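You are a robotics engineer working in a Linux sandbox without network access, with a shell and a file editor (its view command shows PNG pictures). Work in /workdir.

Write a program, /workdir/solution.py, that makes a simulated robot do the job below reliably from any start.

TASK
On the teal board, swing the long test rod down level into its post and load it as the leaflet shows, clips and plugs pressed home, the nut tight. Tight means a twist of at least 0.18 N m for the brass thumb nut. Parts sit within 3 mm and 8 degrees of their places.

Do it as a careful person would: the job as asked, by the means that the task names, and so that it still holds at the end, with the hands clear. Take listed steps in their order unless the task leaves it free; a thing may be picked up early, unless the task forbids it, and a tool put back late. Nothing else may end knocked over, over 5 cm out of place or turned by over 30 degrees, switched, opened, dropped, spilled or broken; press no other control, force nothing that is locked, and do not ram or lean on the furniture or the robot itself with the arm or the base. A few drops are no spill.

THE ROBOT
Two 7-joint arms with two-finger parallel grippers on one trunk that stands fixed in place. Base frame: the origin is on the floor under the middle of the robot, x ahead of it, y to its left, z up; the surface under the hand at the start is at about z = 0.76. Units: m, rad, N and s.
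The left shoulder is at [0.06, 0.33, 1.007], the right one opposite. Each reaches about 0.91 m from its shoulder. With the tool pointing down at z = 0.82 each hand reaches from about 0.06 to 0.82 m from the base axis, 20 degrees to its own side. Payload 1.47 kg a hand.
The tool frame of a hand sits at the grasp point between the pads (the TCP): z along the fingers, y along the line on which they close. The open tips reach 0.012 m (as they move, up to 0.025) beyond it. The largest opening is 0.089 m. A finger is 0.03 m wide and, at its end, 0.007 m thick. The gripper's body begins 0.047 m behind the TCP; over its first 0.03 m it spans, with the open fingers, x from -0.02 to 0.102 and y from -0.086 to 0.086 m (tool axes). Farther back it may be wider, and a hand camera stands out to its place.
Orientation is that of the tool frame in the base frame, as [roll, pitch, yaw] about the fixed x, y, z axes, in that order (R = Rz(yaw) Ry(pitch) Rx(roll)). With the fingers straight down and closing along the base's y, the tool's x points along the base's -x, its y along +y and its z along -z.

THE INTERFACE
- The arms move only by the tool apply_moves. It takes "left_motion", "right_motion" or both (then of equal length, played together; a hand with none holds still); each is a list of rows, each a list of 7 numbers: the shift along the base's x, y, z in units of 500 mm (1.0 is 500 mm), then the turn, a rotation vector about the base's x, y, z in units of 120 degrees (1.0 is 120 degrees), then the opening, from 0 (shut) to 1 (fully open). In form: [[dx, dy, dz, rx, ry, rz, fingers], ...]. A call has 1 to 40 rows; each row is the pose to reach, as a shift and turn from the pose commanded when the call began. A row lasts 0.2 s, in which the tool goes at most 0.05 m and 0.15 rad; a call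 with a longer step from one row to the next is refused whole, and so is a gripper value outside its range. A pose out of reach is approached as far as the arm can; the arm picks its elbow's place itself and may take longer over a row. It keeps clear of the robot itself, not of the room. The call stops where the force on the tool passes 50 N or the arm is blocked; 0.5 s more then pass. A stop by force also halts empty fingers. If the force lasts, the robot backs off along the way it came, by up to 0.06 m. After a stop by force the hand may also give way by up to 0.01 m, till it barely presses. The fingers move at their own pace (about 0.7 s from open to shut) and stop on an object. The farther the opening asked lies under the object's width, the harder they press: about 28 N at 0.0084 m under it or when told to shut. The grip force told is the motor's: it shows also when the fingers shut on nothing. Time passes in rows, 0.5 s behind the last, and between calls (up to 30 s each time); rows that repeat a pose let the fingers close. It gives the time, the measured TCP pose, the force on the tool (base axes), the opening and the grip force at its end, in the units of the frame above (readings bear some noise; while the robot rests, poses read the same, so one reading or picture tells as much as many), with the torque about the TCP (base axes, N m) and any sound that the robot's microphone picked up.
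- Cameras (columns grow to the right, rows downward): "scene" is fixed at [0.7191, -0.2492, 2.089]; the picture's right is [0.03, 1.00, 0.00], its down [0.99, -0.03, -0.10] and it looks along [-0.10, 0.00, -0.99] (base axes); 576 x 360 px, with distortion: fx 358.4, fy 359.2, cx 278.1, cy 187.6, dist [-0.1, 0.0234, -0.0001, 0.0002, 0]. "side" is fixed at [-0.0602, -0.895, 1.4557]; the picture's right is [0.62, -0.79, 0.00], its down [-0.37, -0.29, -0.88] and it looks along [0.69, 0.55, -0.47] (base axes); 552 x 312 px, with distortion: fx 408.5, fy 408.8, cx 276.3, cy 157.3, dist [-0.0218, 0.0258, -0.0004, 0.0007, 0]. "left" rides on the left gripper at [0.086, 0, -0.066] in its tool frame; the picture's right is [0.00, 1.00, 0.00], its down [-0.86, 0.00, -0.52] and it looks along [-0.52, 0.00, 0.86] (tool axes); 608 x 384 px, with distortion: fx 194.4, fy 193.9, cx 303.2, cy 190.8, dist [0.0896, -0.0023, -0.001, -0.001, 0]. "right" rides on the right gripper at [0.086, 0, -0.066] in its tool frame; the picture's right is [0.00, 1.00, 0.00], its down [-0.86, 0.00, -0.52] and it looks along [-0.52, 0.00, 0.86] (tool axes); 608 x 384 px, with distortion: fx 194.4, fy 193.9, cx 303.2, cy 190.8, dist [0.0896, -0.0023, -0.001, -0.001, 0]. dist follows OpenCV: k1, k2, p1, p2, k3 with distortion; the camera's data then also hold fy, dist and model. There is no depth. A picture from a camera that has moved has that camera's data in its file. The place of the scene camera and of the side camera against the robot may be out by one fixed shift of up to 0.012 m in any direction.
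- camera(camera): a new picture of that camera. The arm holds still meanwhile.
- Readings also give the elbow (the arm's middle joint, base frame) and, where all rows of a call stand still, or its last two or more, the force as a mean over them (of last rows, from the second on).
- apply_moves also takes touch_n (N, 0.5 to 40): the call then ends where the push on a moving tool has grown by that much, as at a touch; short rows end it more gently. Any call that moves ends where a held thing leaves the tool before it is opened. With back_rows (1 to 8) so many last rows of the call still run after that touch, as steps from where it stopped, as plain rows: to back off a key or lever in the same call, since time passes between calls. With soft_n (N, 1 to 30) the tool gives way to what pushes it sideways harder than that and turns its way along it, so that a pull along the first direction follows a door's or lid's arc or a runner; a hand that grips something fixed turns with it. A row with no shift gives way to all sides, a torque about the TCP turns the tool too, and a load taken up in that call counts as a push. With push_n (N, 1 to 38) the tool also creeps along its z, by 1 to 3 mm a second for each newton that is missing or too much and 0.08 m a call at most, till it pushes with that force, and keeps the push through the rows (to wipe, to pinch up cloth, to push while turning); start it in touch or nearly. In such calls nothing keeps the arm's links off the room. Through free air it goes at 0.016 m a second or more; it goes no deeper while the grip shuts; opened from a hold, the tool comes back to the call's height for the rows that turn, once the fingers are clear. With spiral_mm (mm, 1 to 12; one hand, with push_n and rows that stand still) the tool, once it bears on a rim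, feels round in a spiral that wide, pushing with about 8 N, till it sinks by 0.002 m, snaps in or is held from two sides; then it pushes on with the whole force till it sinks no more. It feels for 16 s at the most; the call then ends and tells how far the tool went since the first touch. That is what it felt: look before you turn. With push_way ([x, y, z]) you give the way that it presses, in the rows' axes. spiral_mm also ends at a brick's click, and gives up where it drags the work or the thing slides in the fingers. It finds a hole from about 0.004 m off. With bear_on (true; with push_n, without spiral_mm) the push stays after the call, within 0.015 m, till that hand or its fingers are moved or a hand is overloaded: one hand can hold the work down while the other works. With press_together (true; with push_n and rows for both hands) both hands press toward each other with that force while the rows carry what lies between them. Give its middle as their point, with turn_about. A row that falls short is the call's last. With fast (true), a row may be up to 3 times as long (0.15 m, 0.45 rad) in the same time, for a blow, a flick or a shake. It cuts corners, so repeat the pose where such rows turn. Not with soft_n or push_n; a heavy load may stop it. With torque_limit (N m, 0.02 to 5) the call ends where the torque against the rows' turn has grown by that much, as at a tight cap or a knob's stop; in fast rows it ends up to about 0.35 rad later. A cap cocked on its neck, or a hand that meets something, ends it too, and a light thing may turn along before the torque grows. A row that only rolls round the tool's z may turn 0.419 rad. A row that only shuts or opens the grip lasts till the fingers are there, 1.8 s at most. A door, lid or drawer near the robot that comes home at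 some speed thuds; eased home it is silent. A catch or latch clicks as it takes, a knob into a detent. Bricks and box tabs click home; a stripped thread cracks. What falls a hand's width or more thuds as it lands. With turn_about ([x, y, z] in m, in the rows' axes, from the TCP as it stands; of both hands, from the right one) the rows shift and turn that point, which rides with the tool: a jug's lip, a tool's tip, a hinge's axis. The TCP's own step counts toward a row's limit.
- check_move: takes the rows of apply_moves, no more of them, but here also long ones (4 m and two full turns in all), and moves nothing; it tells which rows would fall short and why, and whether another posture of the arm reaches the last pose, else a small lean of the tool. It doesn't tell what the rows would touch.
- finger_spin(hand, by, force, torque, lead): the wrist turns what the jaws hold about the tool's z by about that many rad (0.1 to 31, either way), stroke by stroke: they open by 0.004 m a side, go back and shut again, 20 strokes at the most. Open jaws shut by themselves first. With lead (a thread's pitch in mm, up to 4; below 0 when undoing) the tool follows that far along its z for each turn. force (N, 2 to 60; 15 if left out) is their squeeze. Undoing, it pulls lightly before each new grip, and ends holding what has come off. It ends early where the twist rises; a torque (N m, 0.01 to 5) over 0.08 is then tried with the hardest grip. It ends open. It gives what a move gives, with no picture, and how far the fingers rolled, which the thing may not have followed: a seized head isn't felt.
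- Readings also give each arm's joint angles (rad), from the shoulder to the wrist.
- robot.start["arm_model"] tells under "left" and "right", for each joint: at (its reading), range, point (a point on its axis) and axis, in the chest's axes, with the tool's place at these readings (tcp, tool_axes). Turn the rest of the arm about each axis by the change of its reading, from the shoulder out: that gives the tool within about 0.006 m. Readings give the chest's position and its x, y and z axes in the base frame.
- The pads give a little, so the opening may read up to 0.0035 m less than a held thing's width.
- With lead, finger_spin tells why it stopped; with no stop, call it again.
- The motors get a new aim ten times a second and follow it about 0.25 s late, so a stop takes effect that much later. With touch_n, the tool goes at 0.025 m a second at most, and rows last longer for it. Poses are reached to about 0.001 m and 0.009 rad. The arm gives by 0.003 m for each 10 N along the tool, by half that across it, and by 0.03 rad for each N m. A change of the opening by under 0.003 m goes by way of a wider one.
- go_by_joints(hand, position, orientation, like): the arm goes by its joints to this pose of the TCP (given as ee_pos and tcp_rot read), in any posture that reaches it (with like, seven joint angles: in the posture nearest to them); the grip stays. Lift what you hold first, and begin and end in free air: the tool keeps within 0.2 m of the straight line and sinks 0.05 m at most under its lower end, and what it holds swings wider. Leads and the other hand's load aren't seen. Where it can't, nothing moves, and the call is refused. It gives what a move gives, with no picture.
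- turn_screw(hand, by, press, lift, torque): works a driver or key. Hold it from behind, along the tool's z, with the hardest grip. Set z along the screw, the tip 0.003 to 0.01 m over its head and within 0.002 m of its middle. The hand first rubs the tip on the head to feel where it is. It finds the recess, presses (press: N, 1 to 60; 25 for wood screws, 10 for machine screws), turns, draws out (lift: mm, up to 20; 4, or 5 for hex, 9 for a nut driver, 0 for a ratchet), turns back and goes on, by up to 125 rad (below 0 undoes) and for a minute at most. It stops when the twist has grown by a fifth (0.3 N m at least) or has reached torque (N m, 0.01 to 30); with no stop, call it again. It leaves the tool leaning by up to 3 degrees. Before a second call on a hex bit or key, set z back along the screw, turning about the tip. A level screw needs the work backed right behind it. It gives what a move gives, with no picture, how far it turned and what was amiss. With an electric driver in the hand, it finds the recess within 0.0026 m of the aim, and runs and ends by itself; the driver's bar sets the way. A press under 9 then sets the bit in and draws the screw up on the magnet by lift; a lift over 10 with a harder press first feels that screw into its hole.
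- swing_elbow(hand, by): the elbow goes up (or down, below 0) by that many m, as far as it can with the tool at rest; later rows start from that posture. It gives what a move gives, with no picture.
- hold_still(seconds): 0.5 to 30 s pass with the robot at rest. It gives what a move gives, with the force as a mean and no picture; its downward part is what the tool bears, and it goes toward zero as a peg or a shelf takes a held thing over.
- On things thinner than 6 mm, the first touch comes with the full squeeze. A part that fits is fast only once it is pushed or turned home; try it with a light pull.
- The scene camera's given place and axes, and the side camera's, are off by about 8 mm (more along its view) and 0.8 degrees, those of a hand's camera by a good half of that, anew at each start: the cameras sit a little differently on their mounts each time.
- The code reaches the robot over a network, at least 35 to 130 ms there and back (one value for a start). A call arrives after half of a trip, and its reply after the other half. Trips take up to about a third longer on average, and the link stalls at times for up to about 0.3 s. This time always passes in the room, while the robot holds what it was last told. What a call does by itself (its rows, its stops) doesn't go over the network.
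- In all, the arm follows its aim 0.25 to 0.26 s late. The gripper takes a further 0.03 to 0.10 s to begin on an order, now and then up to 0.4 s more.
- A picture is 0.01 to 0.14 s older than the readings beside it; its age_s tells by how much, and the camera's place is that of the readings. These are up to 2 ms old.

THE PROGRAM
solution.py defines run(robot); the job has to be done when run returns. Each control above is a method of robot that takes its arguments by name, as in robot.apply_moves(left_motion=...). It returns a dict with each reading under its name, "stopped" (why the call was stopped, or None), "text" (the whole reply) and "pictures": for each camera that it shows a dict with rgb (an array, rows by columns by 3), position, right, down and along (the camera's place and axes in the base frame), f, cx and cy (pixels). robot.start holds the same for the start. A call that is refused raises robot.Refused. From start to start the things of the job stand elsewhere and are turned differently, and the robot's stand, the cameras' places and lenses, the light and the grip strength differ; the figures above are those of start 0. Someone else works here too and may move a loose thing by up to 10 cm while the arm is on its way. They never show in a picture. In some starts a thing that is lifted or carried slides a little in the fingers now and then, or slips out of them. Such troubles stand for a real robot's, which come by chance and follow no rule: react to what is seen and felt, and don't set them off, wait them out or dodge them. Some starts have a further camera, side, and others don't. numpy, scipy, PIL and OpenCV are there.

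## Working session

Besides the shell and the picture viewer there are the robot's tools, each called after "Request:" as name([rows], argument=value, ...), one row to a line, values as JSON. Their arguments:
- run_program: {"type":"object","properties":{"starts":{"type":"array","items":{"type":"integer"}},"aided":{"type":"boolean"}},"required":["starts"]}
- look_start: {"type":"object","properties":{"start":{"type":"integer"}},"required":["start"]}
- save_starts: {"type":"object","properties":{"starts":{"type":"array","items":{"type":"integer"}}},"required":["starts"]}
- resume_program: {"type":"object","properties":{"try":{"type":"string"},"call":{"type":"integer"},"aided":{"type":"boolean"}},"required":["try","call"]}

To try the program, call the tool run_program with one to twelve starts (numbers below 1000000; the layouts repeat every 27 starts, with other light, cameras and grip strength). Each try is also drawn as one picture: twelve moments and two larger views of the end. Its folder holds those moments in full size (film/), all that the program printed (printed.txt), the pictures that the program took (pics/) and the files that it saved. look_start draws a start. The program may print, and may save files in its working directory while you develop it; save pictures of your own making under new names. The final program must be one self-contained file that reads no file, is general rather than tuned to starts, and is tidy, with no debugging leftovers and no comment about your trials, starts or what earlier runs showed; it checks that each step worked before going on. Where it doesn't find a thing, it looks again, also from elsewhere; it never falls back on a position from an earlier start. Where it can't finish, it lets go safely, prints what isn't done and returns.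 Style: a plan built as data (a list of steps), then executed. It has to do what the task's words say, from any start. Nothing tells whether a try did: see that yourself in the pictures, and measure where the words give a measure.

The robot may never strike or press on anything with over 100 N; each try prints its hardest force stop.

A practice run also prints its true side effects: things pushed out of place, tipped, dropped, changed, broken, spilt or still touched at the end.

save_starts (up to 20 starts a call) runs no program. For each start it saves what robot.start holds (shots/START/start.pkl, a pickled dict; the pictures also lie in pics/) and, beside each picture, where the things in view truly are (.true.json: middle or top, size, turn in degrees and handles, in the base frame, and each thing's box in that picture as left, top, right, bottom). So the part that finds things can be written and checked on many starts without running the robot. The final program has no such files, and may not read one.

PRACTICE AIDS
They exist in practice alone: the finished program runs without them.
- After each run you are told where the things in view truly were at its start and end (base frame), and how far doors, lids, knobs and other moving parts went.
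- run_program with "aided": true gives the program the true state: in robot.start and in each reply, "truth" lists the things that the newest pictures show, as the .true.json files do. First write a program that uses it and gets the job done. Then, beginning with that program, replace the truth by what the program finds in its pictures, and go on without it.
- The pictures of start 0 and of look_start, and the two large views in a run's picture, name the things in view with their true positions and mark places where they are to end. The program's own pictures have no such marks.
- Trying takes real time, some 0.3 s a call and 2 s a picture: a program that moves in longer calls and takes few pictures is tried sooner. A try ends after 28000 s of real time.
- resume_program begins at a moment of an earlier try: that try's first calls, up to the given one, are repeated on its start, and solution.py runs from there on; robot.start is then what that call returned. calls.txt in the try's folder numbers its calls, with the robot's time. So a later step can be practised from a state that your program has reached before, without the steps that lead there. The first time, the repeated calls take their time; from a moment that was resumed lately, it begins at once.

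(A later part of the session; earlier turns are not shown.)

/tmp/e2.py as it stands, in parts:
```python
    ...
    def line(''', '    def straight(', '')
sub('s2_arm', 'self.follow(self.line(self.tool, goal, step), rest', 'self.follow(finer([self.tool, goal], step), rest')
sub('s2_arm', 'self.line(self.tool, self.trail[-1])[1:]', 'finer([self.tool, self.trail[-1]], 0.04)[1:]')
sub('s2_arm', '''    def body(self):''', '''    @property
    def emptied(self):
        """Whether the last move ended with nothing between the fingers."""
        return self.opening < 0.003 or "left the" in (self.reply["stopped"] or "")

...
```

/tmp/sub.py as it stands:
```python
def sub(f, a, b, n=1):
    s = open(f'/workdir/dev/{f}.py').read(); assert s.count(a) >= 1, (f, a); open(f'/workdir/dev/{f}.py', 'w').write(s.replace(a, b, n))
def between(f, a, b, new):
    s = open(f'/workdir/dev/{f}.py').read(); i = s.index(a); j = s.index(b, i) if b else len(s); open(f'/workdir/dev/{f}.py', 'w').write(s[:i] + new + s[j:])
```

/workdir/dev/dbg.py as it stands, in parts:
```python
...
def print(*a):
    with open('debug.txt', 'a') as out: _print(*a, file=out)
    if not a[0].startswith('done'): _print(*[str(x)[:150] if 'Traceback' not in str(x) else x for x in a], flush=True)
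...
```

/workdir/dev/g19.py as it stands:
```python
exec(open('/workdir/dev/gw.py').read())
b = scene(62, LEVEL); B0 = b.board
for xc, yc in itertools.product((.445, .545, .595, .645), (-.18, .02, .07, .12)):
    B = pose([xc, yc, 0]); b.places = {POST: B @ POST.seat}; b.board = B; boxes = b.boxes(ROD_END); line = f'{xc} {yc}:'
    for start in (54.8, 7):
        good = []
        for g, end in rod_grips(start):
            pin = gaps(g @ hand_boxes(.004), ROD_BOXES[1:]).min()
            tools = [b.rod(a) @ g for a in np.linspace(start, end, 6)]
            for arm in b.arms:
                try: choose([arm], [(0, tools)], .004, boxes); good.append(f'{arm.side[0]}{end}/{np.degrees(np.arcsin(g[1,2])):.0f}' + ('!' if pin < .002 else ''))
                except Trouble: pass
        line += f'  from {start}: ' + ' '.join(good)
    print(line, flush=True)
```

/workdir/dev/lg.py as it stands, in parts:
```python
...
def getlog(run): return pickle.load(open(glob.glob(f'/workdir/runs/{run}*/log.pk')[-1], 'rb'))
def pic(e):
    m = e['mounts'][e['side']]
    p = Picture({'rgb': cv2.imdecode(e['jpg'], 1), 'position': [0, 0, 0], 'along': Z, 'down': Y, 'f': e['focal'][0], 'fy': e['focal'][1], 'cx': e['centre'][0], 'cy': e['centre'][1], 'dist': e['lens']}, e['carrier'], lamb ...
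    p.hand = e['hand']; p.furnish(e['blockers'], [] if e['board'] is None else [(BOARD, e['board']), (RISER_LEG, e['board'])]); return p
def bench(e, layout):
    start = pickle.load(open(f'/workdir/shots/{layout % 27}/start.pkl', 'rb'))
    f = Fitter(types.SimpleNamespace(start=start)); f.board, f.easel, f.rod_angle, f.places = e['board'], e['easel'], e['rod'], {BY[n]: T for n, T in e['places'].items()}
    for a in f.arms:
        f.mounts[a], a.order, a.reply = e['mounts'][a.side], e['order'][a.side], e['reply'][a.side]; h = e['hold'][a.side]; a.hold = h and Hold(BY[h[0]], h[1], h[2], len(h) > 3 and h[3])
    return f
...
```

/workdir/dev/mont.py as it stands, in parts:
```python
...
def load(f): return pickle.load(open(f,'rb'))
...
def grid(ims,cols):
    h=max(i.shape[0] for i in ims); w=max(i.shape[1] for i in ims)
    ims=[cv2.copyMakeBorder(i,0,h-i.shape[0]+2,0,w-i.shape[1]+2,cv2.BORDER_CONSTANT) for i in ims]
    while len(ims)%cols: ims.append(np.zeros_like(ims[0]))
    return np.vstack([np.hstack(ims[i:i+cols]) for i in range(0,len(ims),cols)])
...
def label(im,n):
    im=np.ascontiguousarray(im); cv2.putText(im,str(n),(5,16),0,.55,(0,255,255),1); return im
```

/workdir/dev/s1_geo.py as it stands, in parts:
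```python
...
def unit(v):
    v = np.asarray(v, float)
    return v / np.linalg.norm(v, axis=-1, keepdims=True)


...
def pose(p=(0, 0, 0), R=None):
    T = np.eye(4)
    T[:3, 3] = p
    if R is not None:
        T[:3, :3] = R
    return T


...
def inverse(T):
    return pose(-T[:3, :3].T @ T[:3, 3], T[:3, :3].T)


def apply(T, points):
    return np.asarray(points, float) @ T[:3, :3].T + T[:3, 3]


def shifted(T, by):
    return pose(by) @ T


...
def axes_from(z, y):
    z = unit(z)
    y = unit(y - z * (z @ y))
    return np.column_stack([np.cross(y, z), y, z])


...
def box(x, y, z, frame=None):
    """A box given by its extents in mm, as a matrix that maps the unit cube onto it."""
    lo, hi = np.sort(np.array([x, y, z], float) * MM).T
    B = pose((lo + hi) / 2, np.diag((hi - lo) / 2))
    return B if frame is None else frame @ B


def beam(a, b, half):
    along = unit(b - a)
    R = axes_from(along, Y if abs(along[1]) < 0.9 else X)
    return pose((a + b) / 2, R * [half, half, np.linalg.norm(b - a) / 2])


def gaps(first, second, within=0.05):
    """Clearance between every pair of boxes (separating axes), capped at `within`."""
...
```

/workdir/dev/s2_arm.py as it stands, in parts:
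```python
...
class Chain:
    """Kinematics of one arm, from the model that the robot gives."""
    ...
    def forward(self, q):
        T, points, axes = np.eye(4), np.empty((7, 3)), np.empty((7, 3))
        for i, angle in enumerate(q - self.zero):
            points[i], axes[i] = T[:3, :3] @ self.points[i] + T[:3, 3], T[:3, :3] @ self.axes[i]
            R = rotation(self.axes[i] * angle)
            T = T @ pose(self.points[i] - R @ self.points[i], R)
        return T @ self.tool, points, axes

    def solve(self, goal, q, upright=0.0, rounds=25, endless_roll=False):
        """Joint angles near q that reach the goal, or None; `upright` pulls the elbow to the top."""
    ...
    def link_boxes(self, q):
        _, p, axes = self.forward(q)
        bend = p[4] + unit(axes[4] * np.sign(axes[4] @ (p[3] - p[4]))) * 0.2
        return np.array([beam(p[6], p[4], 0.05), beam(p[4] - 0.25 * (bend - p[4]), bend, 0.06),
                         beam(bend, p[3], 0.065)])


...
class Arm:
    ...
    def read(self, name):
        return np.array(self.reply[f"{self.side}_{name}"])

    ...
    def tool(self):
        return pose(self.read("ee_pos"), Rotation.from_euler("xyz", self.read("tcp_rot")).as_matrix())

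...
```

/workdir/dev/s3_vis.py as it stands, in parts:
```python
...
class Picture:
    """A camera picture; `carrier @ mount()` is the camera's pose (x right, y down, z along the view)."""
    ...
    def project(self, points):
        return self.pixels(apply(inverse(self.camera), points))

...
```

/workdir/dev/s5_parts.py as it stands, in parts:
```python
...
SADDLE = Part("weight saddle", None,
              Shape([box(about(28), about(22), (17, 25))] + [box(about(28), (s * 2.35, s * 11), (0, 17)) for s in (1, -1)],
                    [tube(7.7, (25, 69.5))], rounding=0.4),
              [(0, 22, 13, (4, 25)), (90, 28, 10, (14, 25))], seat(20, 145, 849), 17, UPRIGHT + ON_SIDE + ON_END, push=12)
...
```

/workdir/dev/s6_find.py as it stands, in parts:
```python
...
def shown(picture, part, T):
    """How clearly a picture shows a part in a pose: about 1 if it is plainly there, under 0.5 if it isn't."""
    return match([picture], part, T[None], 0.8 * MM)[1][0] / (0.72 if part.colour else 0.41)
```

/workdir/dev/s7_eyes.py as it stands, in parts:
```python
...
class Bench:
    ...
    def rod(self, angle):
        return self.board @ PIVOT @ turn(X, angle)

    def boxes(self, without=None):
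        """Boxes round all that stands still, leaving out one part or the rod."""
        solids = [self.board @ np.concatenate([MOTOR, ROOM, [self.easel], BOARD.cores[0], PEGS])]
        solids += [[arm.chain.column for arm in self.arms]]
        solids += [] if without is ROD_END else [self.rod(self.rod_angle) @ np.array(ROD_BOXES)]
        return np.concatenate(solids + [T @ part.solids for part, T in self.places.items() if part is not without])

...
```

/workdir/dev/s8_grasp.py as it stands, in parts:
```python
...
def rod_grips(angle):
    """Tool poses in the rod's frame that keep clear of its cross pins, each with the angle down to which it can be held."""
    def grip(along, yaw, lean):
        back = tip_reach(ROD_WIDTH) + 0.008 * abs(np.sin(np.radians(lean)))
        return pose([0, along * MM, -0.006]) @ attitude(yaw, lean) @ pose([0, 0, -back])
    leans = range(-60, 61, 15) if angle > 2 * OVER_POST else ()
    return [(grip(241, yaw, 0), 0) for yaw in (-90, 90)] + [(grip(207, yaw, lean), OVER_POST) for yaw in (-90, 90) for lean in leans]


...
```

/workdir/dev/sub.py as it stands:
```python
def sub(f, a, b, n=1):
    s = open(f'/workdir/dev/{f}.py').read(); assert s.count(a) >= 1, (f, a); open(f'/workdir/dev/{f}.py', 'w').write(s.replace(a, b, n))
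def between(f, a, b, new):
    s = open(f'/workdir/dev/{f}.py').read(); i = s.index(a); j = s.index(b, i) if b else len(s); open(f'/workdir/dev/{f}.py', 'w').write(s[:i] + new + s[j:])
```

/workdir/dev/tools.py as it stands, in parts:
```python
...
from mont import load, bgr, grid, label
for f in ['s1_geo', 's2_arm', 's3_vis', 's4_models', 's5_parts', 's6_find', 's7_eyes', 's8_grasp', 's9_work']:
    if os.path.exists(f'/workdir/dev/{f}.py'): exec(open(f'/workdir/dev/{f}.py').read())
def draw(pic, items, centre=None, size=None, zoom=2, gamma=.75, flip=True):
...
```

```bash
cd /workdir; python3 - <<'EOF'
exec(open('/workdir/dev/sub.py').read())
sub('s8_grasp', 'leans = range(-60, 61, 15) if', 'leans = range(-54, 55, 18) if')
EOF
python3 dev/g19.py | grep -E "^0.5[49]5 0.(02|07|12)"; cat > dev/tr.sh <<'EOF'
#!/bin/bash
# tr.sh RUN before after : context round troubles
sed 's/the commanded pose.*//; s/the force on the tool changed by as much as was asked/touch/; s/stopped in row [0-9]* ([a-z]* hand)://' /workdir/runs/$1/debug.txt | cut -c1-170 | grep -B${2:-2} -A${3:-3} "^trouble" | grep -v "^done"
EOF
chmod +x dev/tr.sh; for s in 159 152 135; do echo == $s; dev/tr.sh 017_start$s 2 2; done
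```

```text
0.545 0.02:  from 54.8: r0/-0 r0/0 l7/-54 r7/-0 l7/-54  from 7: l0/-0 r0/-0 l0/0 r0/0
0.545 0.07:  from 54.8: l7/-54 r7/-0 l7/-54  from 7: l0/-0 l0/0
0.545 0.12:  from 54.8: l7/-54 l7/-36 l7/-36 l7/-54  from 7: l0/-0 l0/0
0.595 0.02:  from 54.8: r7/-0  from 7: l0/-0 l0/0
0.595 0.07:  from 54.8:   from 7: l0/-0 l0/0
0.595 0.12:  from 54.8: l7/-54 l7/-54  from 7: l0/-0 l0/0
== 159
  [314 #127 p31] inspect weight saddle [ 50. 109. 789.] tilt 98 -> False 1.09,0.33 TRUE-est [-92.2 216.1  17.7] tilt -98
  [332 #132 p33] inspect weight saddle [ 48.  61. 790.] tilt 93 -> [ 49.  59. 779.] tilt 86 0.96,0.92 TRUE-est [-91.6 266.4  27.8] tilt -86
trouble (clip the saddle onto the rod's end): no hand can get at the weight saddle
  [358 #137 p35] inspect weight saddle [ 49.  59. 779.] tilt 86 -> False 1.17,0.10 TRUE-est [-91.6 266.4  27.8] tilt -86
  [400 #150 p39] inspect weight saddle [ 49.  22. 792.] tilt 91 -> False 0.71,0.32 TRUE-est [-90.9 303.2  15.1] tilt -91
--
  [658 #255 p68] hold moved 0.4 1.16 w39.6 TRUE-est [-0.1  0.  -0. ] tilt -0
  [667 #256 p68] left {} F [ 0.  -1.6  0.6] w0.0 [ 19. 178. 946.] tilt 0 | heard: thud / hardest press of base, trunk or arm so far: 41 N / stops so far: 1 /  the held th
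trouble (put the medium weight on it): the medium weight slipped out of the fingers
  [692 #266 p71] inspect medium weight [ 19. 178. 783.] tilt 0 -> [ 20. 214. 780.] tilt 9 1.35,1.32 TRUE-est [-0.2  0.1 -0.5] tilt +0
  [692 #266 p71] plan  left 2.7 (0, 0, 0, 2) direct
--
  [923 #356 p88] hold moved 0.5 0.87 w25.6 TRUE-est [-0.2  0.5  0.8] tilt -1
  [936 #358 p88] right {} F [ 0.7 -0.2  0.5] w0.0 [-88.  -1. 810.] tilt 67 | hardest press of base, trunk or arm so far: 41 N / stops so far: 1 /  the held thing left the
trouble (put the thumb nut on the pin): the thumb nut slipped out of the fingers
  [951 #365 p90] inspect thumb nut [-88.  -1. 785.] tilt 67 -> [-101.   -7.  779.] tilt 0 1.04,1.04 TRUE-est [ 0.3 -0.3 -0. ] tilt -0
  [951 #365 p90] plan  left 0.7 (0, 0, 0, 7) direct
  [968 #370 p91] confirm 1.06
trouble (put the thumb nut on the pin): the thumb nut is no longer where it was
  [1004 #387 p95] inspect thumb nut [-101.   -7.  779.] tilt 0 -> [-98. -82. 779.] tilt 0 1.23,0.94 TRUE-est [-0.5 -0.1 -0. ] tilt -0
  [1004 #387 p95] plan  left 0.7 (0, 0, 0, 7) direct
== 152
  [320 #139 p29] hold moved 1.3 1.14 w28.0 TRUE-est [ 0.7 -0.4  0.5] tilt +0
  [325 #140 p29] left {} F [ 0.3 -1.5  0.2] w0.0 [-88. 345. 807.] tilt 90 |  the held thing left the tool; 
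trouble (clip the saddle onto the rod's end): the weight saddle slipped out of the fingers
  [344 #149 p32] inspect weight saddle [-88. 345. 783.] tilt 90 -> [-105.  386.  771.] tilt 91 1.16,1.41 TRUE-est [ 0.6  1.3 -0.4] tilt -1
  [344 #149 p32] plan  left 4.1 (90, 60, 0, 2) stage [-88.   0. 807.] tilt 0
  [359 #153 p33] confirm 0.92
  [373 #163 p34] confirm 1.15
trouble (clip the saddle onto the rod's end): the weight saddle slipped out of the fingers
  [392 #172 p36] inspect weight saddle [-104.  386.  771.] tilt 91 -> [-105.  381.  772.] tilt 90 1.15,0.91 TRUE-est [-0.2  1.4 -1. ] tilt +0
  [392 #172 p36] plan  left 4.0 (90, 60, 0, 2) stage [-88.   0. 807.] tilt 0
--
  [580 #260 p51] confirm 1.10
  [585 #262 p51] left {} F [-0.1  0.6 -0.6] w0.3 [ 26. 307. 801.] tilt 0 |  the held thing left the tool; 
trouble (put the large weight on the saddle): the large weight slipped out of the fingers
  [599 #269 p53] inspect large weight [ 26. 307. 778.] tilt 0 -> [ 26. 305. 779.] tilt 1 1.27,1.08 TRUE-est [ 0.2 -0.2 -0.9] tilt -1
  [599 #269 p53] plan  left 0.9 (0, 0, 0, 5) direct
--
  [619 #282 p56] hold moved 0.0 1.01 w51.9 TRUE-est [0.2 0.3 1.1] tilt -1
  [626 #283 p56] left {} F [-1.5 -0.6 -0.4] w0.0 [ 25. 212. 934.] tilt 0 |  the held thing left the tool; 
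trouble (put the large weight on the saddle): the large weight slipped out of the fingers
  [641 #290 p58] inspect large weight [ 25. 212. 784.] tilt 0 -> [ 27. 231. 788.] tilt 21 1.20,0.98 TRUE-est [ 0.   0.2 -0.6] tilt +0
  [641 #290 p58] plan  right 0.6 (0, -15, 0, 7) direct
== 135
  [101 #38 p13] hold moved 2.1 0.99 w18.2 TRUE-est [0.4 0.2 1.5] tilt +1
  [114 #40 p13] right {} F [-0.2  0.2  0.6] w0.0 [ -89. -288.  836.] tilt 0 |  the held thing left the tool; 
trouble (press the rest post into its socket): the rest post slipped out of the fingers
  [133 #49 p16] inspect rest post [ -89. -288.  813.] tilt 0 -> [ -73. -271.  794.] tilt 70 0.98,1.20 TRUE-est [-0.4  0.4 -0. ] tilt -0
  [133 #49 p16] plan  left 2.2 (0, -45, 0, 10) direct
--
  [167 #66 p19] hold moved 0.4 1.06 w17.8 TRUE-est [ 1.4 -0.3  0.5] tilt +1
  [175 #67 p19] left {} F [1.2 0.4 0.1] w0.0 [-61. -13. 816.] tilt 70 |  the held thing left the tool; 
trouble (press the rest post into its socket): the rest post slipped out of the fingers
  [195 #75 p21] inspect rest post [-61. -13. 793.] tilt 70 -> [-73. -36. 783.] tilt 90 1.00,1.14 TRUE-est [-0.1 -0.1  0.3] tilt +0
  [195 #75 p21] plan  right 2.0 (180, 90, 0, 2) stage [-88.   0. 783.] tilt 90
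--
  [794 #363 p70] hold moved 0.7 1.21 w39.1 TRUE-est [ 0.1 -0.2  0.8] tilt -0
  [804 #364 p70] left {} F [-0.8  0.6  1.4] w0.0 [ 20. 234. 854.] tilt 1 |  the held thing left the tool; 
trouble (put the medium weight on it): the medium weight slipped out of the fingers
  [818 #371 p72] inspect medium weight [ 20. 234. 777.] tilt 1 -> [ 31. 249. 787.] tilt 31 1.36,1.27 TRUE-est [ 0.4  0.2 -0.1] tilt -0
  [818 #371 p72] plan  right 2.2 (0, 0, 0, 3.5) direct
```

```bash
cd /workdir; grep -l "hardest press" runs/01[57]_*/debug.txt runs/015*/printed.txt; for f in runs/017_*/debug.txt; do grep -m1 -B4 -A2 "hardest press" $f | cut -c1-420; done; grep -n "stopped in" runs/017_*/debug.txt | grep -v "changed by as much" | cut -c1-330 | head
```

```text
runs/017_start159/debug.txt
  [89 #31 p12] confirm 1.03
  [93 #34 p13] hold moved 1.7 1.02 w18.0 TRUE-est [0.1 0.3 1. ] tilt -0
  [125 #43 p14] hold moved 0.1 0.94 w18.0 TRUE-est [-0.5 -0.   1.2] tilt -0
  [133 #48 p14] right {'touch_n': 3} F [ 0.7 -0.9 -0.8] w18.0 seat+[-0.63  0.7   5.41] a0.3 | the right forearm leant on something, up to 8 N / stopped in row 6 (right hand): the force on the tool changed by as much as was asked; the commanded pose now lies on the row's line, as far along as the tool got
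  [136 #49 p14] right {'push_n': 12, 'spiral_mm': 4} F [ 3.3 -1.4  0.3] w18.0 seat+[0.58 0.63 1.7 ] a0.7 | the right tool went since the first touch: [-0.0001, -0.0011, -0.0017] / the right forearm leant on something, up to 46 N / heard: snap / hardest press of base, trunk or arm so far: 41 N / stops so far: 1 / stopped in row 3 (right hand): the arm was blocked (f
  [138 #50 p14] right {'push_n': 12} F [ -3.4 -10.6   9.2] w18.0 seat+[0.61 0.73 1.31] a0.9 | the right forearm leant on something, up to 16 N / hardest press of base, trunk or arm so far: 41 N / stops so far: 1
  [143 #53 p15] seen in seat True seat+[0.43 0.21 0.  ] a0.0 1.06 TRUE-est [-0.9 -0.1  0.2] tilt +0
runs/017_start135/debug.txt:7:  [114 #40 p13] right {} F [-0.2  0.2  0.6] w0.0 [ -89. -288.  836.] tilt 0 | stopped in row 14 (right hand): the held thing left the tool; the commanded pose is now the measured one
runs/017_start135/debug.txt:14:  [175 #67 p19] left {} F [1.2 0.4 0.1] w0.0 [-61. -13. 816.] tilt 70 | stopped in row 24 (left hand): the held thing left the tool; the commanded pose is now the measured one
runs/017_start135/debug.txt:44:  [441 #205 p41] left {'push_n': 12, 'spiral_mm': 4} F [-0.3  0.4  1.8] w18.0 seat+[-0.47  1.    0.13] a0.5 | the left tool went since the first touch: [-0.0001, 0.0, -0.0106] / heard: snap / stopped in row 3 (left hand): it sank and bears again, or is held from two sides; the commanded pose is now
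runs/017_start135/debug.txt:86:  [804 #364 p70] left {} F [-0.8  0.6  1.4] w0.0 [ 20. 234. 854.] tilt 1 | stopped in row 33 (left hand): the held thing left the tool; the commanded pose is now the measured one
runs/017_start135/debug.txt:104:  [965 #437 p83] left {'push_n': 12, 'spiral_mm': 4} F [0.1 1.1 0. ] w28.8 seat+[-1.03  0.08  0.07] a1.1 | the left tool went since the first touch: [-0.0013, 0.0011, -0.0004] / stopped in row 3 (left hand): it sank and bears again, or is held from two sides; the commanded pose is now the measured
runs/017_start136/debug.txt:33:  [388 #154 p30] left {'push_n': 12, 'spiral_mm': 4} F [-1.2 -0.4  1.4] w22.0 seat+[ 0.38  1.06 -0.01] a0.1 | the left tool went since the first touch: [-0.0002, 0.0005, -0.0008] / heard: snap / stopped in row 3 (left hand): it sank and bears again, or is held from two sides; the commanded pose is 
runs/017_start136/debug.txt:54:  [565 #224 p44] left {'push_n': 12, 'spiral_mm': 4} F [-0.5  0.4  0.7] w38.7 seat+[ 0.73  0.68 -0.49] a0.4 | the left tool went since the first touch: [0.001, 0.0007, -0.0005] / stopped in row 3 (left hand): it sank and bears again, or is held from two sides; the commanded pose is now the measured
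runs/017_start137/debug.txt:61:  [599 #261 p52] left {'push_n': 12, 'spiral_mm': 4} F [-0.7  0.5  0.3] w30.0 seat+[0.93 0.59 0.77] a0.8 | the left tool went since the first touch: [0.001, -0.0003, 0.0] / stopped in row 3 (left hand): it sank and bears again, or is held from two sides; the commanded pose is now the measured one
runs/017_start137/debug.txt:103:  [1124 #430 p78] left {'push_n': 12, 'spiral_mm': 4} F [0.3 0.5 0.4] w28.2 seat+[ 0.04 -0.11  5.36] a2.2 | the left tool went since the first touch: [-0.0005, 0.0006, -0.0067] / stopped in row 3 (left hand): it sank and bears again, or is held from two sides; the commanded pose is now the measure
runs/017_start142/debug.txt:25:  [299 #124 p24] right {'push_n': 12, 'spiral_mm': 4} F [0.9 1.  1. ] w44.0 seat+[-0.32  0.29  0.28] a1.3 | the right tool went since the first touch: [0.0009, 0.0005, -0.0006] / heard: snap / stopped in row 3 (right hand): it sank and bears again, or is held from two sides; the commanded pose is n
```

```bash
cd /workdir; sed 's/the commanded pose.*//' runs/017_start159/debug.txt | cut -c1-170 | sed -n '1,2p;24,48p'; cat dev/lg.py
```

```text
done: find the board and the parts
  [74 #23 p10] inspect rest post [  30. -260.  814.] tilt 0 -> [  29. -260.  813.] tilt 0 0.90,0.86 TRUE-est [0.4 0.6 1.4] tilt -0
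  [259 #108 p23] right {'push_n': 12} F [-6.7 -3.6 12.2] w44.3 seat+[ 0.04  0.1  -0.18] a0.2 | hardest press of base, trunk or arm so far: 41 N / stops so far: 1
  [264 #111 p24] seen in seat True seat+[ 0.22 -0.28 -0.  ] a0.0 0.98 TRUE-est [0.4 0.4 0.2] tilt +0
done: clip the bubble level onto the rod
  [287 #118 p27] inspect weight saddle [188. 268. 774.] tilt 96 -> False 0.98,0.06 TRUE-est [-230.2   57.4   33.2] tilt -96
  [314 #127 p31] inspect weight saddle [ 50. 109. 789.] tilt 98 -> False 1.09,0.33 TRUE-est [-92.2 216.1  17.7] tilt -98
  [332 #132 p33] inspect weight saddle [ 48.  61. 790.] tilt 93 -> [ 49.  59. 779.] tilt 86 0.96,0.92 TRUE-est [-91.6 266.4  27.8] tilt -86
trouble (clip the saddle onto the rod's end): no hand can get at the weight saddle
  [358 #137 p35] inspect weight saddle [ 49.  59. 779.] tilt 86 -> False 1.17,0.10 TRUE-est [-91.6 266.4  27.8] tilt -86
  [400 #150 p39] inspect weight saddle [ 49.  22. 792.] tilt 91 -> False 0.71,0.32 TRUE-est [-90.9 303.2  15.1] tilt -91
  [422 #155 p41] inspect weight saddle [ 43. -17. 790.] tilt 101 -> False 0.60,0.84 TRUE-est [-85.1 342.1  16.7] tilt -101
  [482 #175 p49] inspect weight saddle [189. 258. 774.] tilt 93 -> False 0.98,0.32 TRUE-est [-232.    66.8   32.5] tilt -93
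  [499 #179 p51] inspect weight saddle [-42. 325. 807.] tilt 0 -> [-42. 325. 807.] tilt 0 1.21,0.97 TRUE-est [-0.2  0.2  0.3] tilt -0
  [499 #179 p51] plan  left 1.4 (180, 0, 0, 10) direct
  [506 #182 p52] confirm 1.27
  [521 #192 p53] confirm 1.53
  [525 #195 p54] hold moved 0.5 1.44 w22.3 TRUE-est [-0.2  0.1 -0.2] tilt -0
  [544 #202 p55] hold moved 0.2 1.71 w22.3 TRUE-est [ 0.  -0.4 -0.2] tilt -0
  [552 #207 p55] left {'touch_n': 3} F [ 0.1 -0.2  1.5] w22.3 seat+[-0.07  0.16  0.7 ] a0.3 | hardest press of base, trunk or arm so far: 41 N / stops so far: 1 / stopped
  [554 #208 p55] left {'push_n': 12} F [-4.8  3.2 10.2] w22.3 seat+[ 0.13  0.17 -0.6 ] a0.3 | heard: snap / hardest press of base, trunk or arm so far: 41 N / stops so fa
  [559 #211 p56] seen in seat True seat+[ 0.08 -0.12 -0.  ] a0.0 1.36 TRUE-est [0.5 0.2 0.2] tilt +0
done: clip the saddle onto the rod's end
  [571 #216 p58] inspect large weight [ 85. 342. 774.] tilt 163 -> [ 84. 342. 774.] tilt 19 0.91,0.91 TRUE-est [-0.2  0.5 -0.4] tilt -0
  [571 #216 p58] plan  left 1.1 (0, 15, 0, 5) direct
  [581 #219 p59] confirm 0.85
  [591 #226 p60] confirm 0.86
"""lg.py RUN n n n ... : crops of logged pictures with their last fit -> view/a.png"""
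exec(open('/workdir/dev/tools.py').read())
np.set_printoptions(precision=2, suppress=True, linewidth=200)
BY = {p.name: p for p in PARTS + [ROD_END]}
def getlog(run): return pickle.load(open(glob.glob(f'/workdir/runs/{run}*/log.pk')[-1], 'rb'))
def pic(e):
    m = e['mounts'][e['side']]
    p = Picture({'rgb': cv2.imdecode(e['jpg'], 1), 'position': [0, 0, 0], 'along': Z, 'down': Y, 'f': e['focal'][0], 'fy': e['focal'][1], 'cx': e['centre'][0], 'cy': e['centre'][1], 'dist': e['lens']}, e['carrier'], lambda: m)
    p.hand = e['hand']; p.furnish(e['blockers'], [] if e['board'] is None else [(BOARD, e['board']), (RISER_LEG, e['board'])]); return p
def bench(e, layout):
    start = pickle.load(open(f'/workdir/shots/{layout % 27}/start.pkl', 'rb'))
    f = Fitter(types.SimpleNamespace(start=start)); f.board, f.easel, f.rod_angle, f.places = e['board'], e['easel'], e['rod'], {BY[n]: T for n, T in e['places'].items()}
    for a in f.arms:
        f.mounts[a], a.order, a.reply = e['mounts'][a.side], e['order'][a.side], e['reply'][a.side]; h = e['hold'][a.side]; a.hold = h and Hold(BY[h[0]], h[1], h[2], len(h) > 3 and h[3])
    return f
if __name__ == '__main__':
    L = getlog(sys.argv[1]); ims = []; full = sys.argv[2] == 'full'
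    for n in sys.argv[2 + full:]:
        e = L[int(n) - 1]; p = pic(e); fits = [(BY[f[0]], f[1]) for f in e['fits'][-1:]]
        if full or not fits: ims.append(label(draw(p, [(q.shape, T) for q, T in fits], zoom=1 if full else .5, size=None), f'p{n}')); continue
        part, T = fits[0]; c = apply(T, part.middle); size = int(np.clip(2.6 * np.linalg.norm(part.shape.hull - part.middle, axis=1).max() * 194 / np.linalg.norm(p.eye - c) * 1.15, 60, 300))
        ims += [label(draw(p, it, c, (size, size), zoom=300 / size), f'p{n} {e["fits"][-1][2]:.2f}') for it in ([], [(part.shape, T)])]
    cv2.imwrite('/workdir/view/a.png', grid(ims, 3 if full else 6))
```

```bash
cd /workdir; cat > /tmp/v.py <<'EOF'
exec(open('/workdir/dev/lg.py').read().split("if __name__")[0])
L = getlog('017_start159')
for n in (14, 15):
    e = L[n - 1]; f = bench(e, 24); a = f.right; q = a.read('joint angles'); T, p, ax = a.chain.forward(q)
    print(n, 'q', q, 'elbow', a.read('elbow'), 'tool', a.tool[:3, 3], a.tool[:3, 2]); print((p - f.board[:3, 3]) * 1000)
    D = gaps(a.chain.link_boxes(q), f.boxes(), .1); print(D.min(1), D.argmin(1))
print((apply(inverse(f.board) @ f.rod(54.8), [0, .304, 0]) * 1000))
print(len(f.boxes()))
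EOF
python3 /tmp/v.py; sed -n 3,5p runs/017_start159/debug.txt | cut -c1-150; ls runs/017_start159/film; grep -c "leant" runs/01[357]_*/{debug,printed}.txt 2>/dev/null | grep -v ":0"
```

```text
14 q [ 0.61  0.87  0.01  1.01 -0.22  1.42 -0.9 ] elbow [ 0.27 -0.18  1.16] tool [0.61 0.   0.88] [ 0.   -0.26 -0.97]
[[-535.57 -249.8  1007.1 ]
 [-535.57 -249.8  1007.1 ]
 [-352.93 -121.12 1196.65]
 [-325.42 -101.23 1156.67]
 [ -40.4   101.67 1126.68]
 [ -40.4   101.67 1126.68]
 [  19.02  122.27 1020.7 ]]
[0.01 0.02 0.1 ] [40 40  0]
15 q [ 0.61  0.84  0.01  1.03 -0.23  1.41 -0.9 ] elbow [ 0.27 -0.19  1.16] tool [0.61 0.   0.89] [ 0.02 -0.25 -0.97]
[[-535.57 -249.8  1007.1 ]
 [-535.57 -249.8  1007.1 ]
 [-357.05 -124.29 1202.61]
 [-328.8  -103.6  1163.57]
 [ -44.15  100.21 1136.39]
 [ -44.15  100.21 1136.39]
 [  16.84  121.53 1031.45]]
[0.01 0.02 0.1 ] [40 40  0]
[  20.     40.24 1105.41]
88
  [74 #23 p10] plan  right 1.7 (0, -15, 5, 10) direct
  [82 #27 p11] confirm 0.95
  [89 #31 p12] confirm 1.03
00_0s.png
01_59s.png
02_103s.png
03_152s.png
04_217s.png
05_312s.png
06_499s.png
07_702s.png
08_945s.png
09_1150s.png
10_1391s.png
11_1577s.png
runs/017_start157/debug.txt:2
runs/017_start159/debug.txt:3
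```

```bash
cd /workdir; grep -B3 "leant" runs/017_start157/debug.txt | cut -c1-260; cat > /tmp/v.py <<'EOF'
exec(open('/workdir/dev/lg.py').read().split("if __name__")[0])
L = getlog('017_start159'); e = L[13]; f = bench(e, 24); a = f.right; q = a.read('joint angles')
T = shifted(a.tool, -.016 * Z); q = a.chain.solve(T, q); _, p, ax = a.chain.forward(q)
back = unit(ax[4] * np.sign(ax[4] @ (p[3] - p[4])))
tip = apply(f.rod(54.8), [0, .304, 0]) - p[4]
print('tip along J6 axis, back along forearm, third', tip @ ax[5], tip @ back, tip @ np.cross(ax[5], back), np.sign(ax[4] @ (p[3] - p[4])))
ims = []
for n in (0, 2, 5):
    st = pickle.load(open(f'/workdir/shots/{n}/start.pkl', 'rb'))
    for cam in ('scene', 'side'):
        if cam not in st['pictures']: continue
        P = Picture(st['pictures'][cam]); im = cv2.resize(np.uint8(st['pictures'][cam]['rgb'])[..., ::-1], None, fx=2, fy=2, interpolation=cv2.INTER_CUBIC).copy()
        for side in ('left', 'right'):
            ch = Chain(st, side); q = np.array(st[side + '_joint angles']); _, p, ax = ch.forward(q)
            for B in ch.link_boxes(q):
                C = P.project(apply(B, list(itertools.product((-1, 1), repeat=3)))) * 2
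                cv2.polylines(im, [cv2.convexHull(np.int32(C))], True, (0, 0, 255), 1)
            C = np.int32(P.project(np.array([p[4], p[4] + .1 * ax[5]])) * 2); cv2.line(im, tuple(C[0]), tuple(C[1]), (0, 255, 0), 1)
        ims.append(im[:480, 250:850] if cam == 'scene' else im[:480, :600])
cv2.imwrite('/workdir/view/a.png', grid(ims[:6], 3))
EOF
python3 /tmp/v.py
```

```text
  [122 #42 p14] hold moved 1.8 0.99 w18.0 TRUE-est [ 0.2 -0.3  1. ] tilt -0
  [126 #45 p15] hold moved 0.1 1.00 w18.0 TRUE-est [ 0.  -0.3  0.8] tilt -0
  [128 #46 p15] right {'touch_n': 3} F [-1.4 -0.6 -0.3] w18.0 seat+[ 0.28  0.11 11.63] a0.2 | stopped in row 4 (right hand): the force on the tool changed by as much as was asked; the commanded pose now lies on the row's line, as far along as the tool got
  [130 #47 p15] right {'push_n': 12, 'spiral_mm': 4} F [-0.6 -1.  -1. ] w18.0 seat+[ 0.17 -0.39  0.88] a0.4 | the right tool went since the first touch: [0.0002, -0.0002, -0.0005] / the right forearm leant on something, up to 20 N / heard: snap / stopped in ro
  [133 #48 p15] right {'push_n': 12} F [-4.5 -6.7 11.8] w18.0 seat+[ 0.28 -0.23  0.59] a0.4 | the right forearm leant on something, up to 17 N
tip along J6 axis, back along forearm, third -0.08216088167658107 -0.014533665348937179 -0.01839826547907477 -1.0
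```

View /workdir/view/a.png

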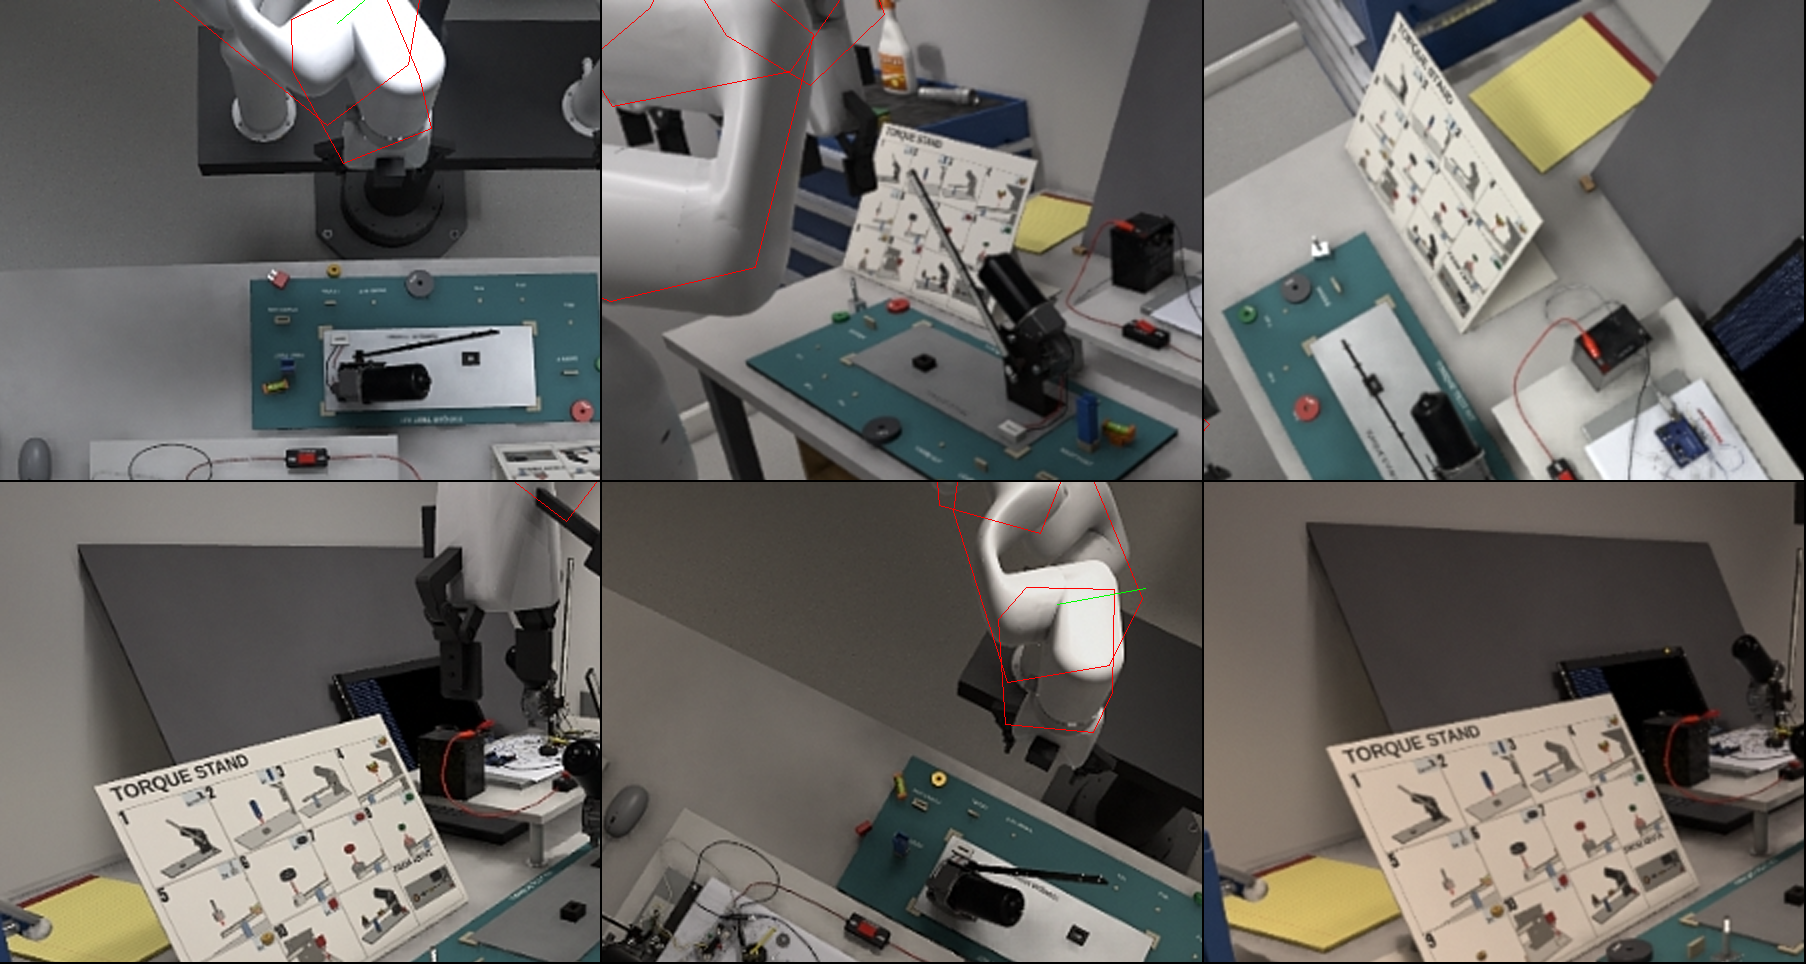

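```bash
cd /workdir; python3 - <<'EOF'
exec(open('/workdir/dev/sub.py').read())
between('s2_arm', '    def link_boxes(self, q):', '\n\nclass Hold', '''    def link_boxes(self, q):
        """The wrist, the forearm's end, which bulges to one side, and the rest of the forearm."""
        _, p, axes = self.forward(q)
        forearm = pose(p[4], axes_from(axes[4] * np.sign(axes[4] @ (p[3] - p[4])), axes[5]))
        return np.array([beam(p[6], p[4], 0.05), box((-50, 50), (-98, 52), (-48, 200), forearm),
                         beam(apply(forearm, 0.2 * Z), p[3], 0.065)])
''')
EOF
cat > /tmp/v.py <<'EOF'
exec(open('/workdir/dev/lg.py').read().split("if __name__")[0])
L = getlog('017_start159'); B = L[20]['board']; ims = []
true = [f for f in L[50]['fits']][-1][1]
for n in (32, 33):
    e = L[n - 1]; p = pic(e); T = e['fits'][-1][1]; c = apply(T, SADDLE.middle)
    ims += [label(draw(p, it, c, (150, 150), zoom=2), f'p{n}') for it in ([], [(SADDLE.shape, T)])]
c = apply(true, SADDLE.middle)
for n in (6, 7, 8, 50, 51):
    e = L[n - 1]; p = pic(e); 
    if n < 9: p = pic(dict(e, mounts=L[20]['mounts'], board=B))
    ims += [label(draw(p, [], c, (100, 100), zoom=3), f'p{n} %.2f' % shown(p, SADDLE, true))]
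cv2.imwrite('/workdir/view/a.png', grid(ims, 5))
EOF
python3 /tmp/v.py
```

```text
(no output)
```

View /workdir/view/a.png

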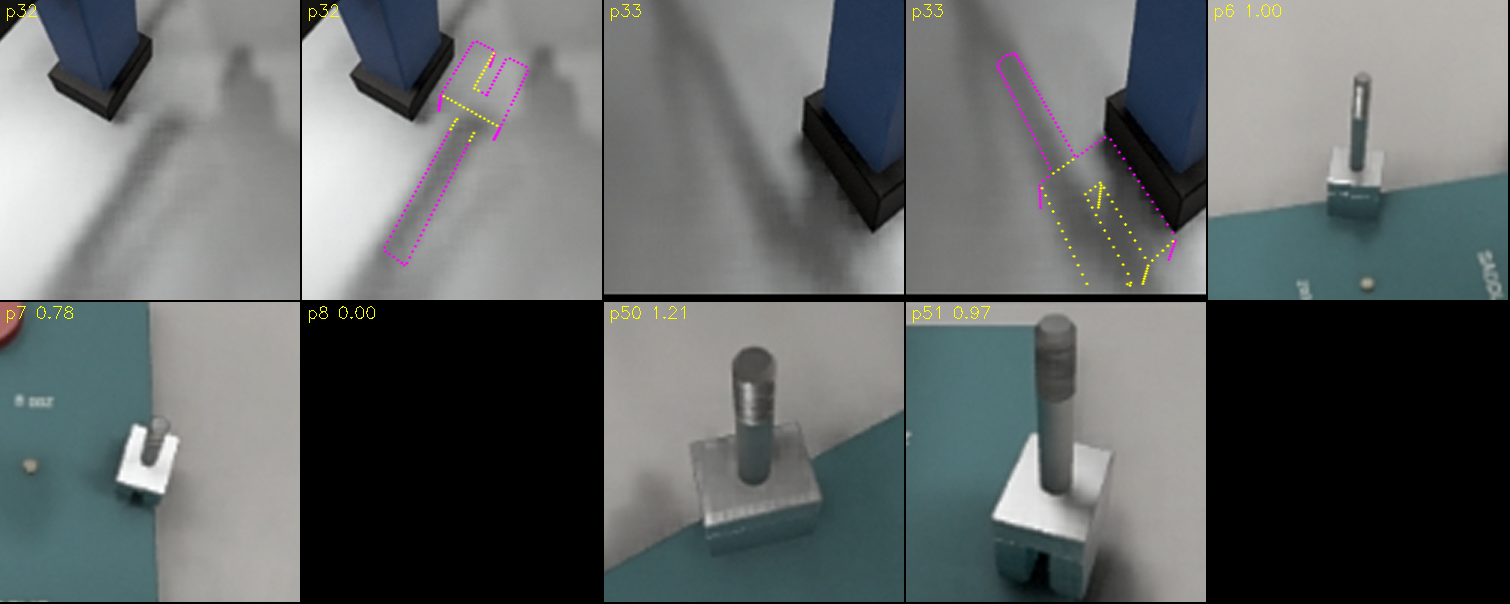

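```bash
cd /workdir; sed -n 1,75p dev/s3_vis.py
```

```text
# ---------------------------------------------------------------- models and pictures

def tube(diameter, along, axis=2, at=(0, 0, 0)):
    """A cylinder along one axis (sizes in mm), as a matrix that maps the unit cylinder onto it."""
    R = np.roll(np.eye(3), 2 - axis, axis=1)
    centre = np.array(at, float) + R[:, 2] * np.mean(along)
    return pose(centre * MM, R * [diameter, diameter, abs(along[1] - along[0])] * MM / 2)


def open_share(points, eye, boxes=(), tubes=()):
    """How much of the line from the eye to each point is free before it meets a solid (1 if all of it)."""
    share = np.ones(len(points))
    for solids, is_round in ((boxes, False), (tubes, True)):
        if len(solids) == 0 or len(points) == 0:
            continue
        into = np.linalg.inv(solids)
        start = points @ into[:, :3, :3].swapaxes(1, 2) + into[:, None, :3, 3]
        way = (eye - points) @ into[:, :3, :3].swapaxes(1, 2)
        way = np.where(np.abs(way) < 1e-9, 1e-9, way)
        middle, half = -start / way, 1 / np.abs(way)
        if is_round:
            a = (way[..., :2] ** 2).sum(-1)
            mid = -(start[..., :2] * way[..., :2]).sum(-1) / a
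            square = mid ** 2 - ((start[..., :2] ** 2).sum(-1) - 1) / a
            middle[..., :2] = mid[..., None]
            half[..., :2] = np.where(square > 0, np.sqrt(np.abs(square)), -1)[..., None]
        enter, leave = (middle - half).max(-1), (middle + half).min(-1)
        share = np.minimum(share, np.where(np.maximum(enter, 0) < np.minimum(leave, 1), 1 - leave, 1).min(0))
    return share


def hidden(points, eye, boxes=(), tubes=()):
    return open_share(points, eye, boxes, tubes) < 1


class Shape:
    """A thing made of boxes and cylinders, with the edges that a camera can see on it."""

    def __init__(self, boxes=(), tubes=(), loops=(), rounding=0.0, spacing=1.5):
        self.boxes, self.tubes = np.reshape(boxes, (-1, 4, 4)), np.reshape(tubes, (-1, 4, 4))
        self.rounding, self.spacing = rounding * MM, spacing * MM
        edges = [edge for B in self.boxes for edge in self.box_edges(B)]
        edges += [self.ring(C, end, False) for C in self.tubes for end in (-1, 1)]
        edges += [edge for kind, M in loops for edge in (
            [self.ring(M, 1, True)] if kind == "ring" else self.face_edges(M))]
        points, tangents, a, b, radii = map(np.concatenate, zip(*edges))
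        step = radii[:, None] + 0.2 * MM
        left, right, beyond = (self.contains(points + step * way) for way in (a - 0.5 * b, b - 0.5 * a, a + b))
        real = (left == right) | beyond | ((a * b).sum(1) > 0.9)
        self.points, self.tangents, self.face_a, self.face_b, self.radii = (v[real] for v in (points, tangents, a, b, radii))
        self.cores = [self.shrunk(S, by) for S, by in ((self.boxes, 0.3 * self.rounding + 5e-5), (self.tubes, 5e-5))]
        outer = self.points + unit(self.face_a + self.face_b) * self.radii[:, None]
        self.hull = outer[::2]

    def contains(self, points):
        return np.any([np.abs(apply(np.linalg.inv(B), points)).max(1) < 1 for B in self.boxes] + [np.zeros(len(points), bool)], 0)

    @staticmethod
    def shrunk(solids, by):
        out = solids.copy()
        out[:, :3, :3] *= 1 - by / np.linalg.norm(solids[:, :3, :3], axis=1, keepdims=True)
        return out

    def run(self, middle, half, a, b, radius):
        count = max(1, int(2 * np.linalg.norm(half) / self.spacing))
        points = middle + ((np.arange(count) + 0.5) / count * 2 - 1)[:, None] * half
        return (points, *(np.tile(v, (count, 1)) for v in (unit(half), a, b)), np.full(count, radius))

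    def box_edges(self, B):
        axes, r = unit(B[:3, :3].T), self.rounding
        halves = B[:3, :3].T - r * axes
        return [self.run(B[:3, 3] + s * halves[i - 1] + t * halves[i - 2], halves[i], s * axes[i - 1], t * axes[i - 2], r)
                for i in range(3) for s in (-1, 1) for t in (-1, 1)]
```

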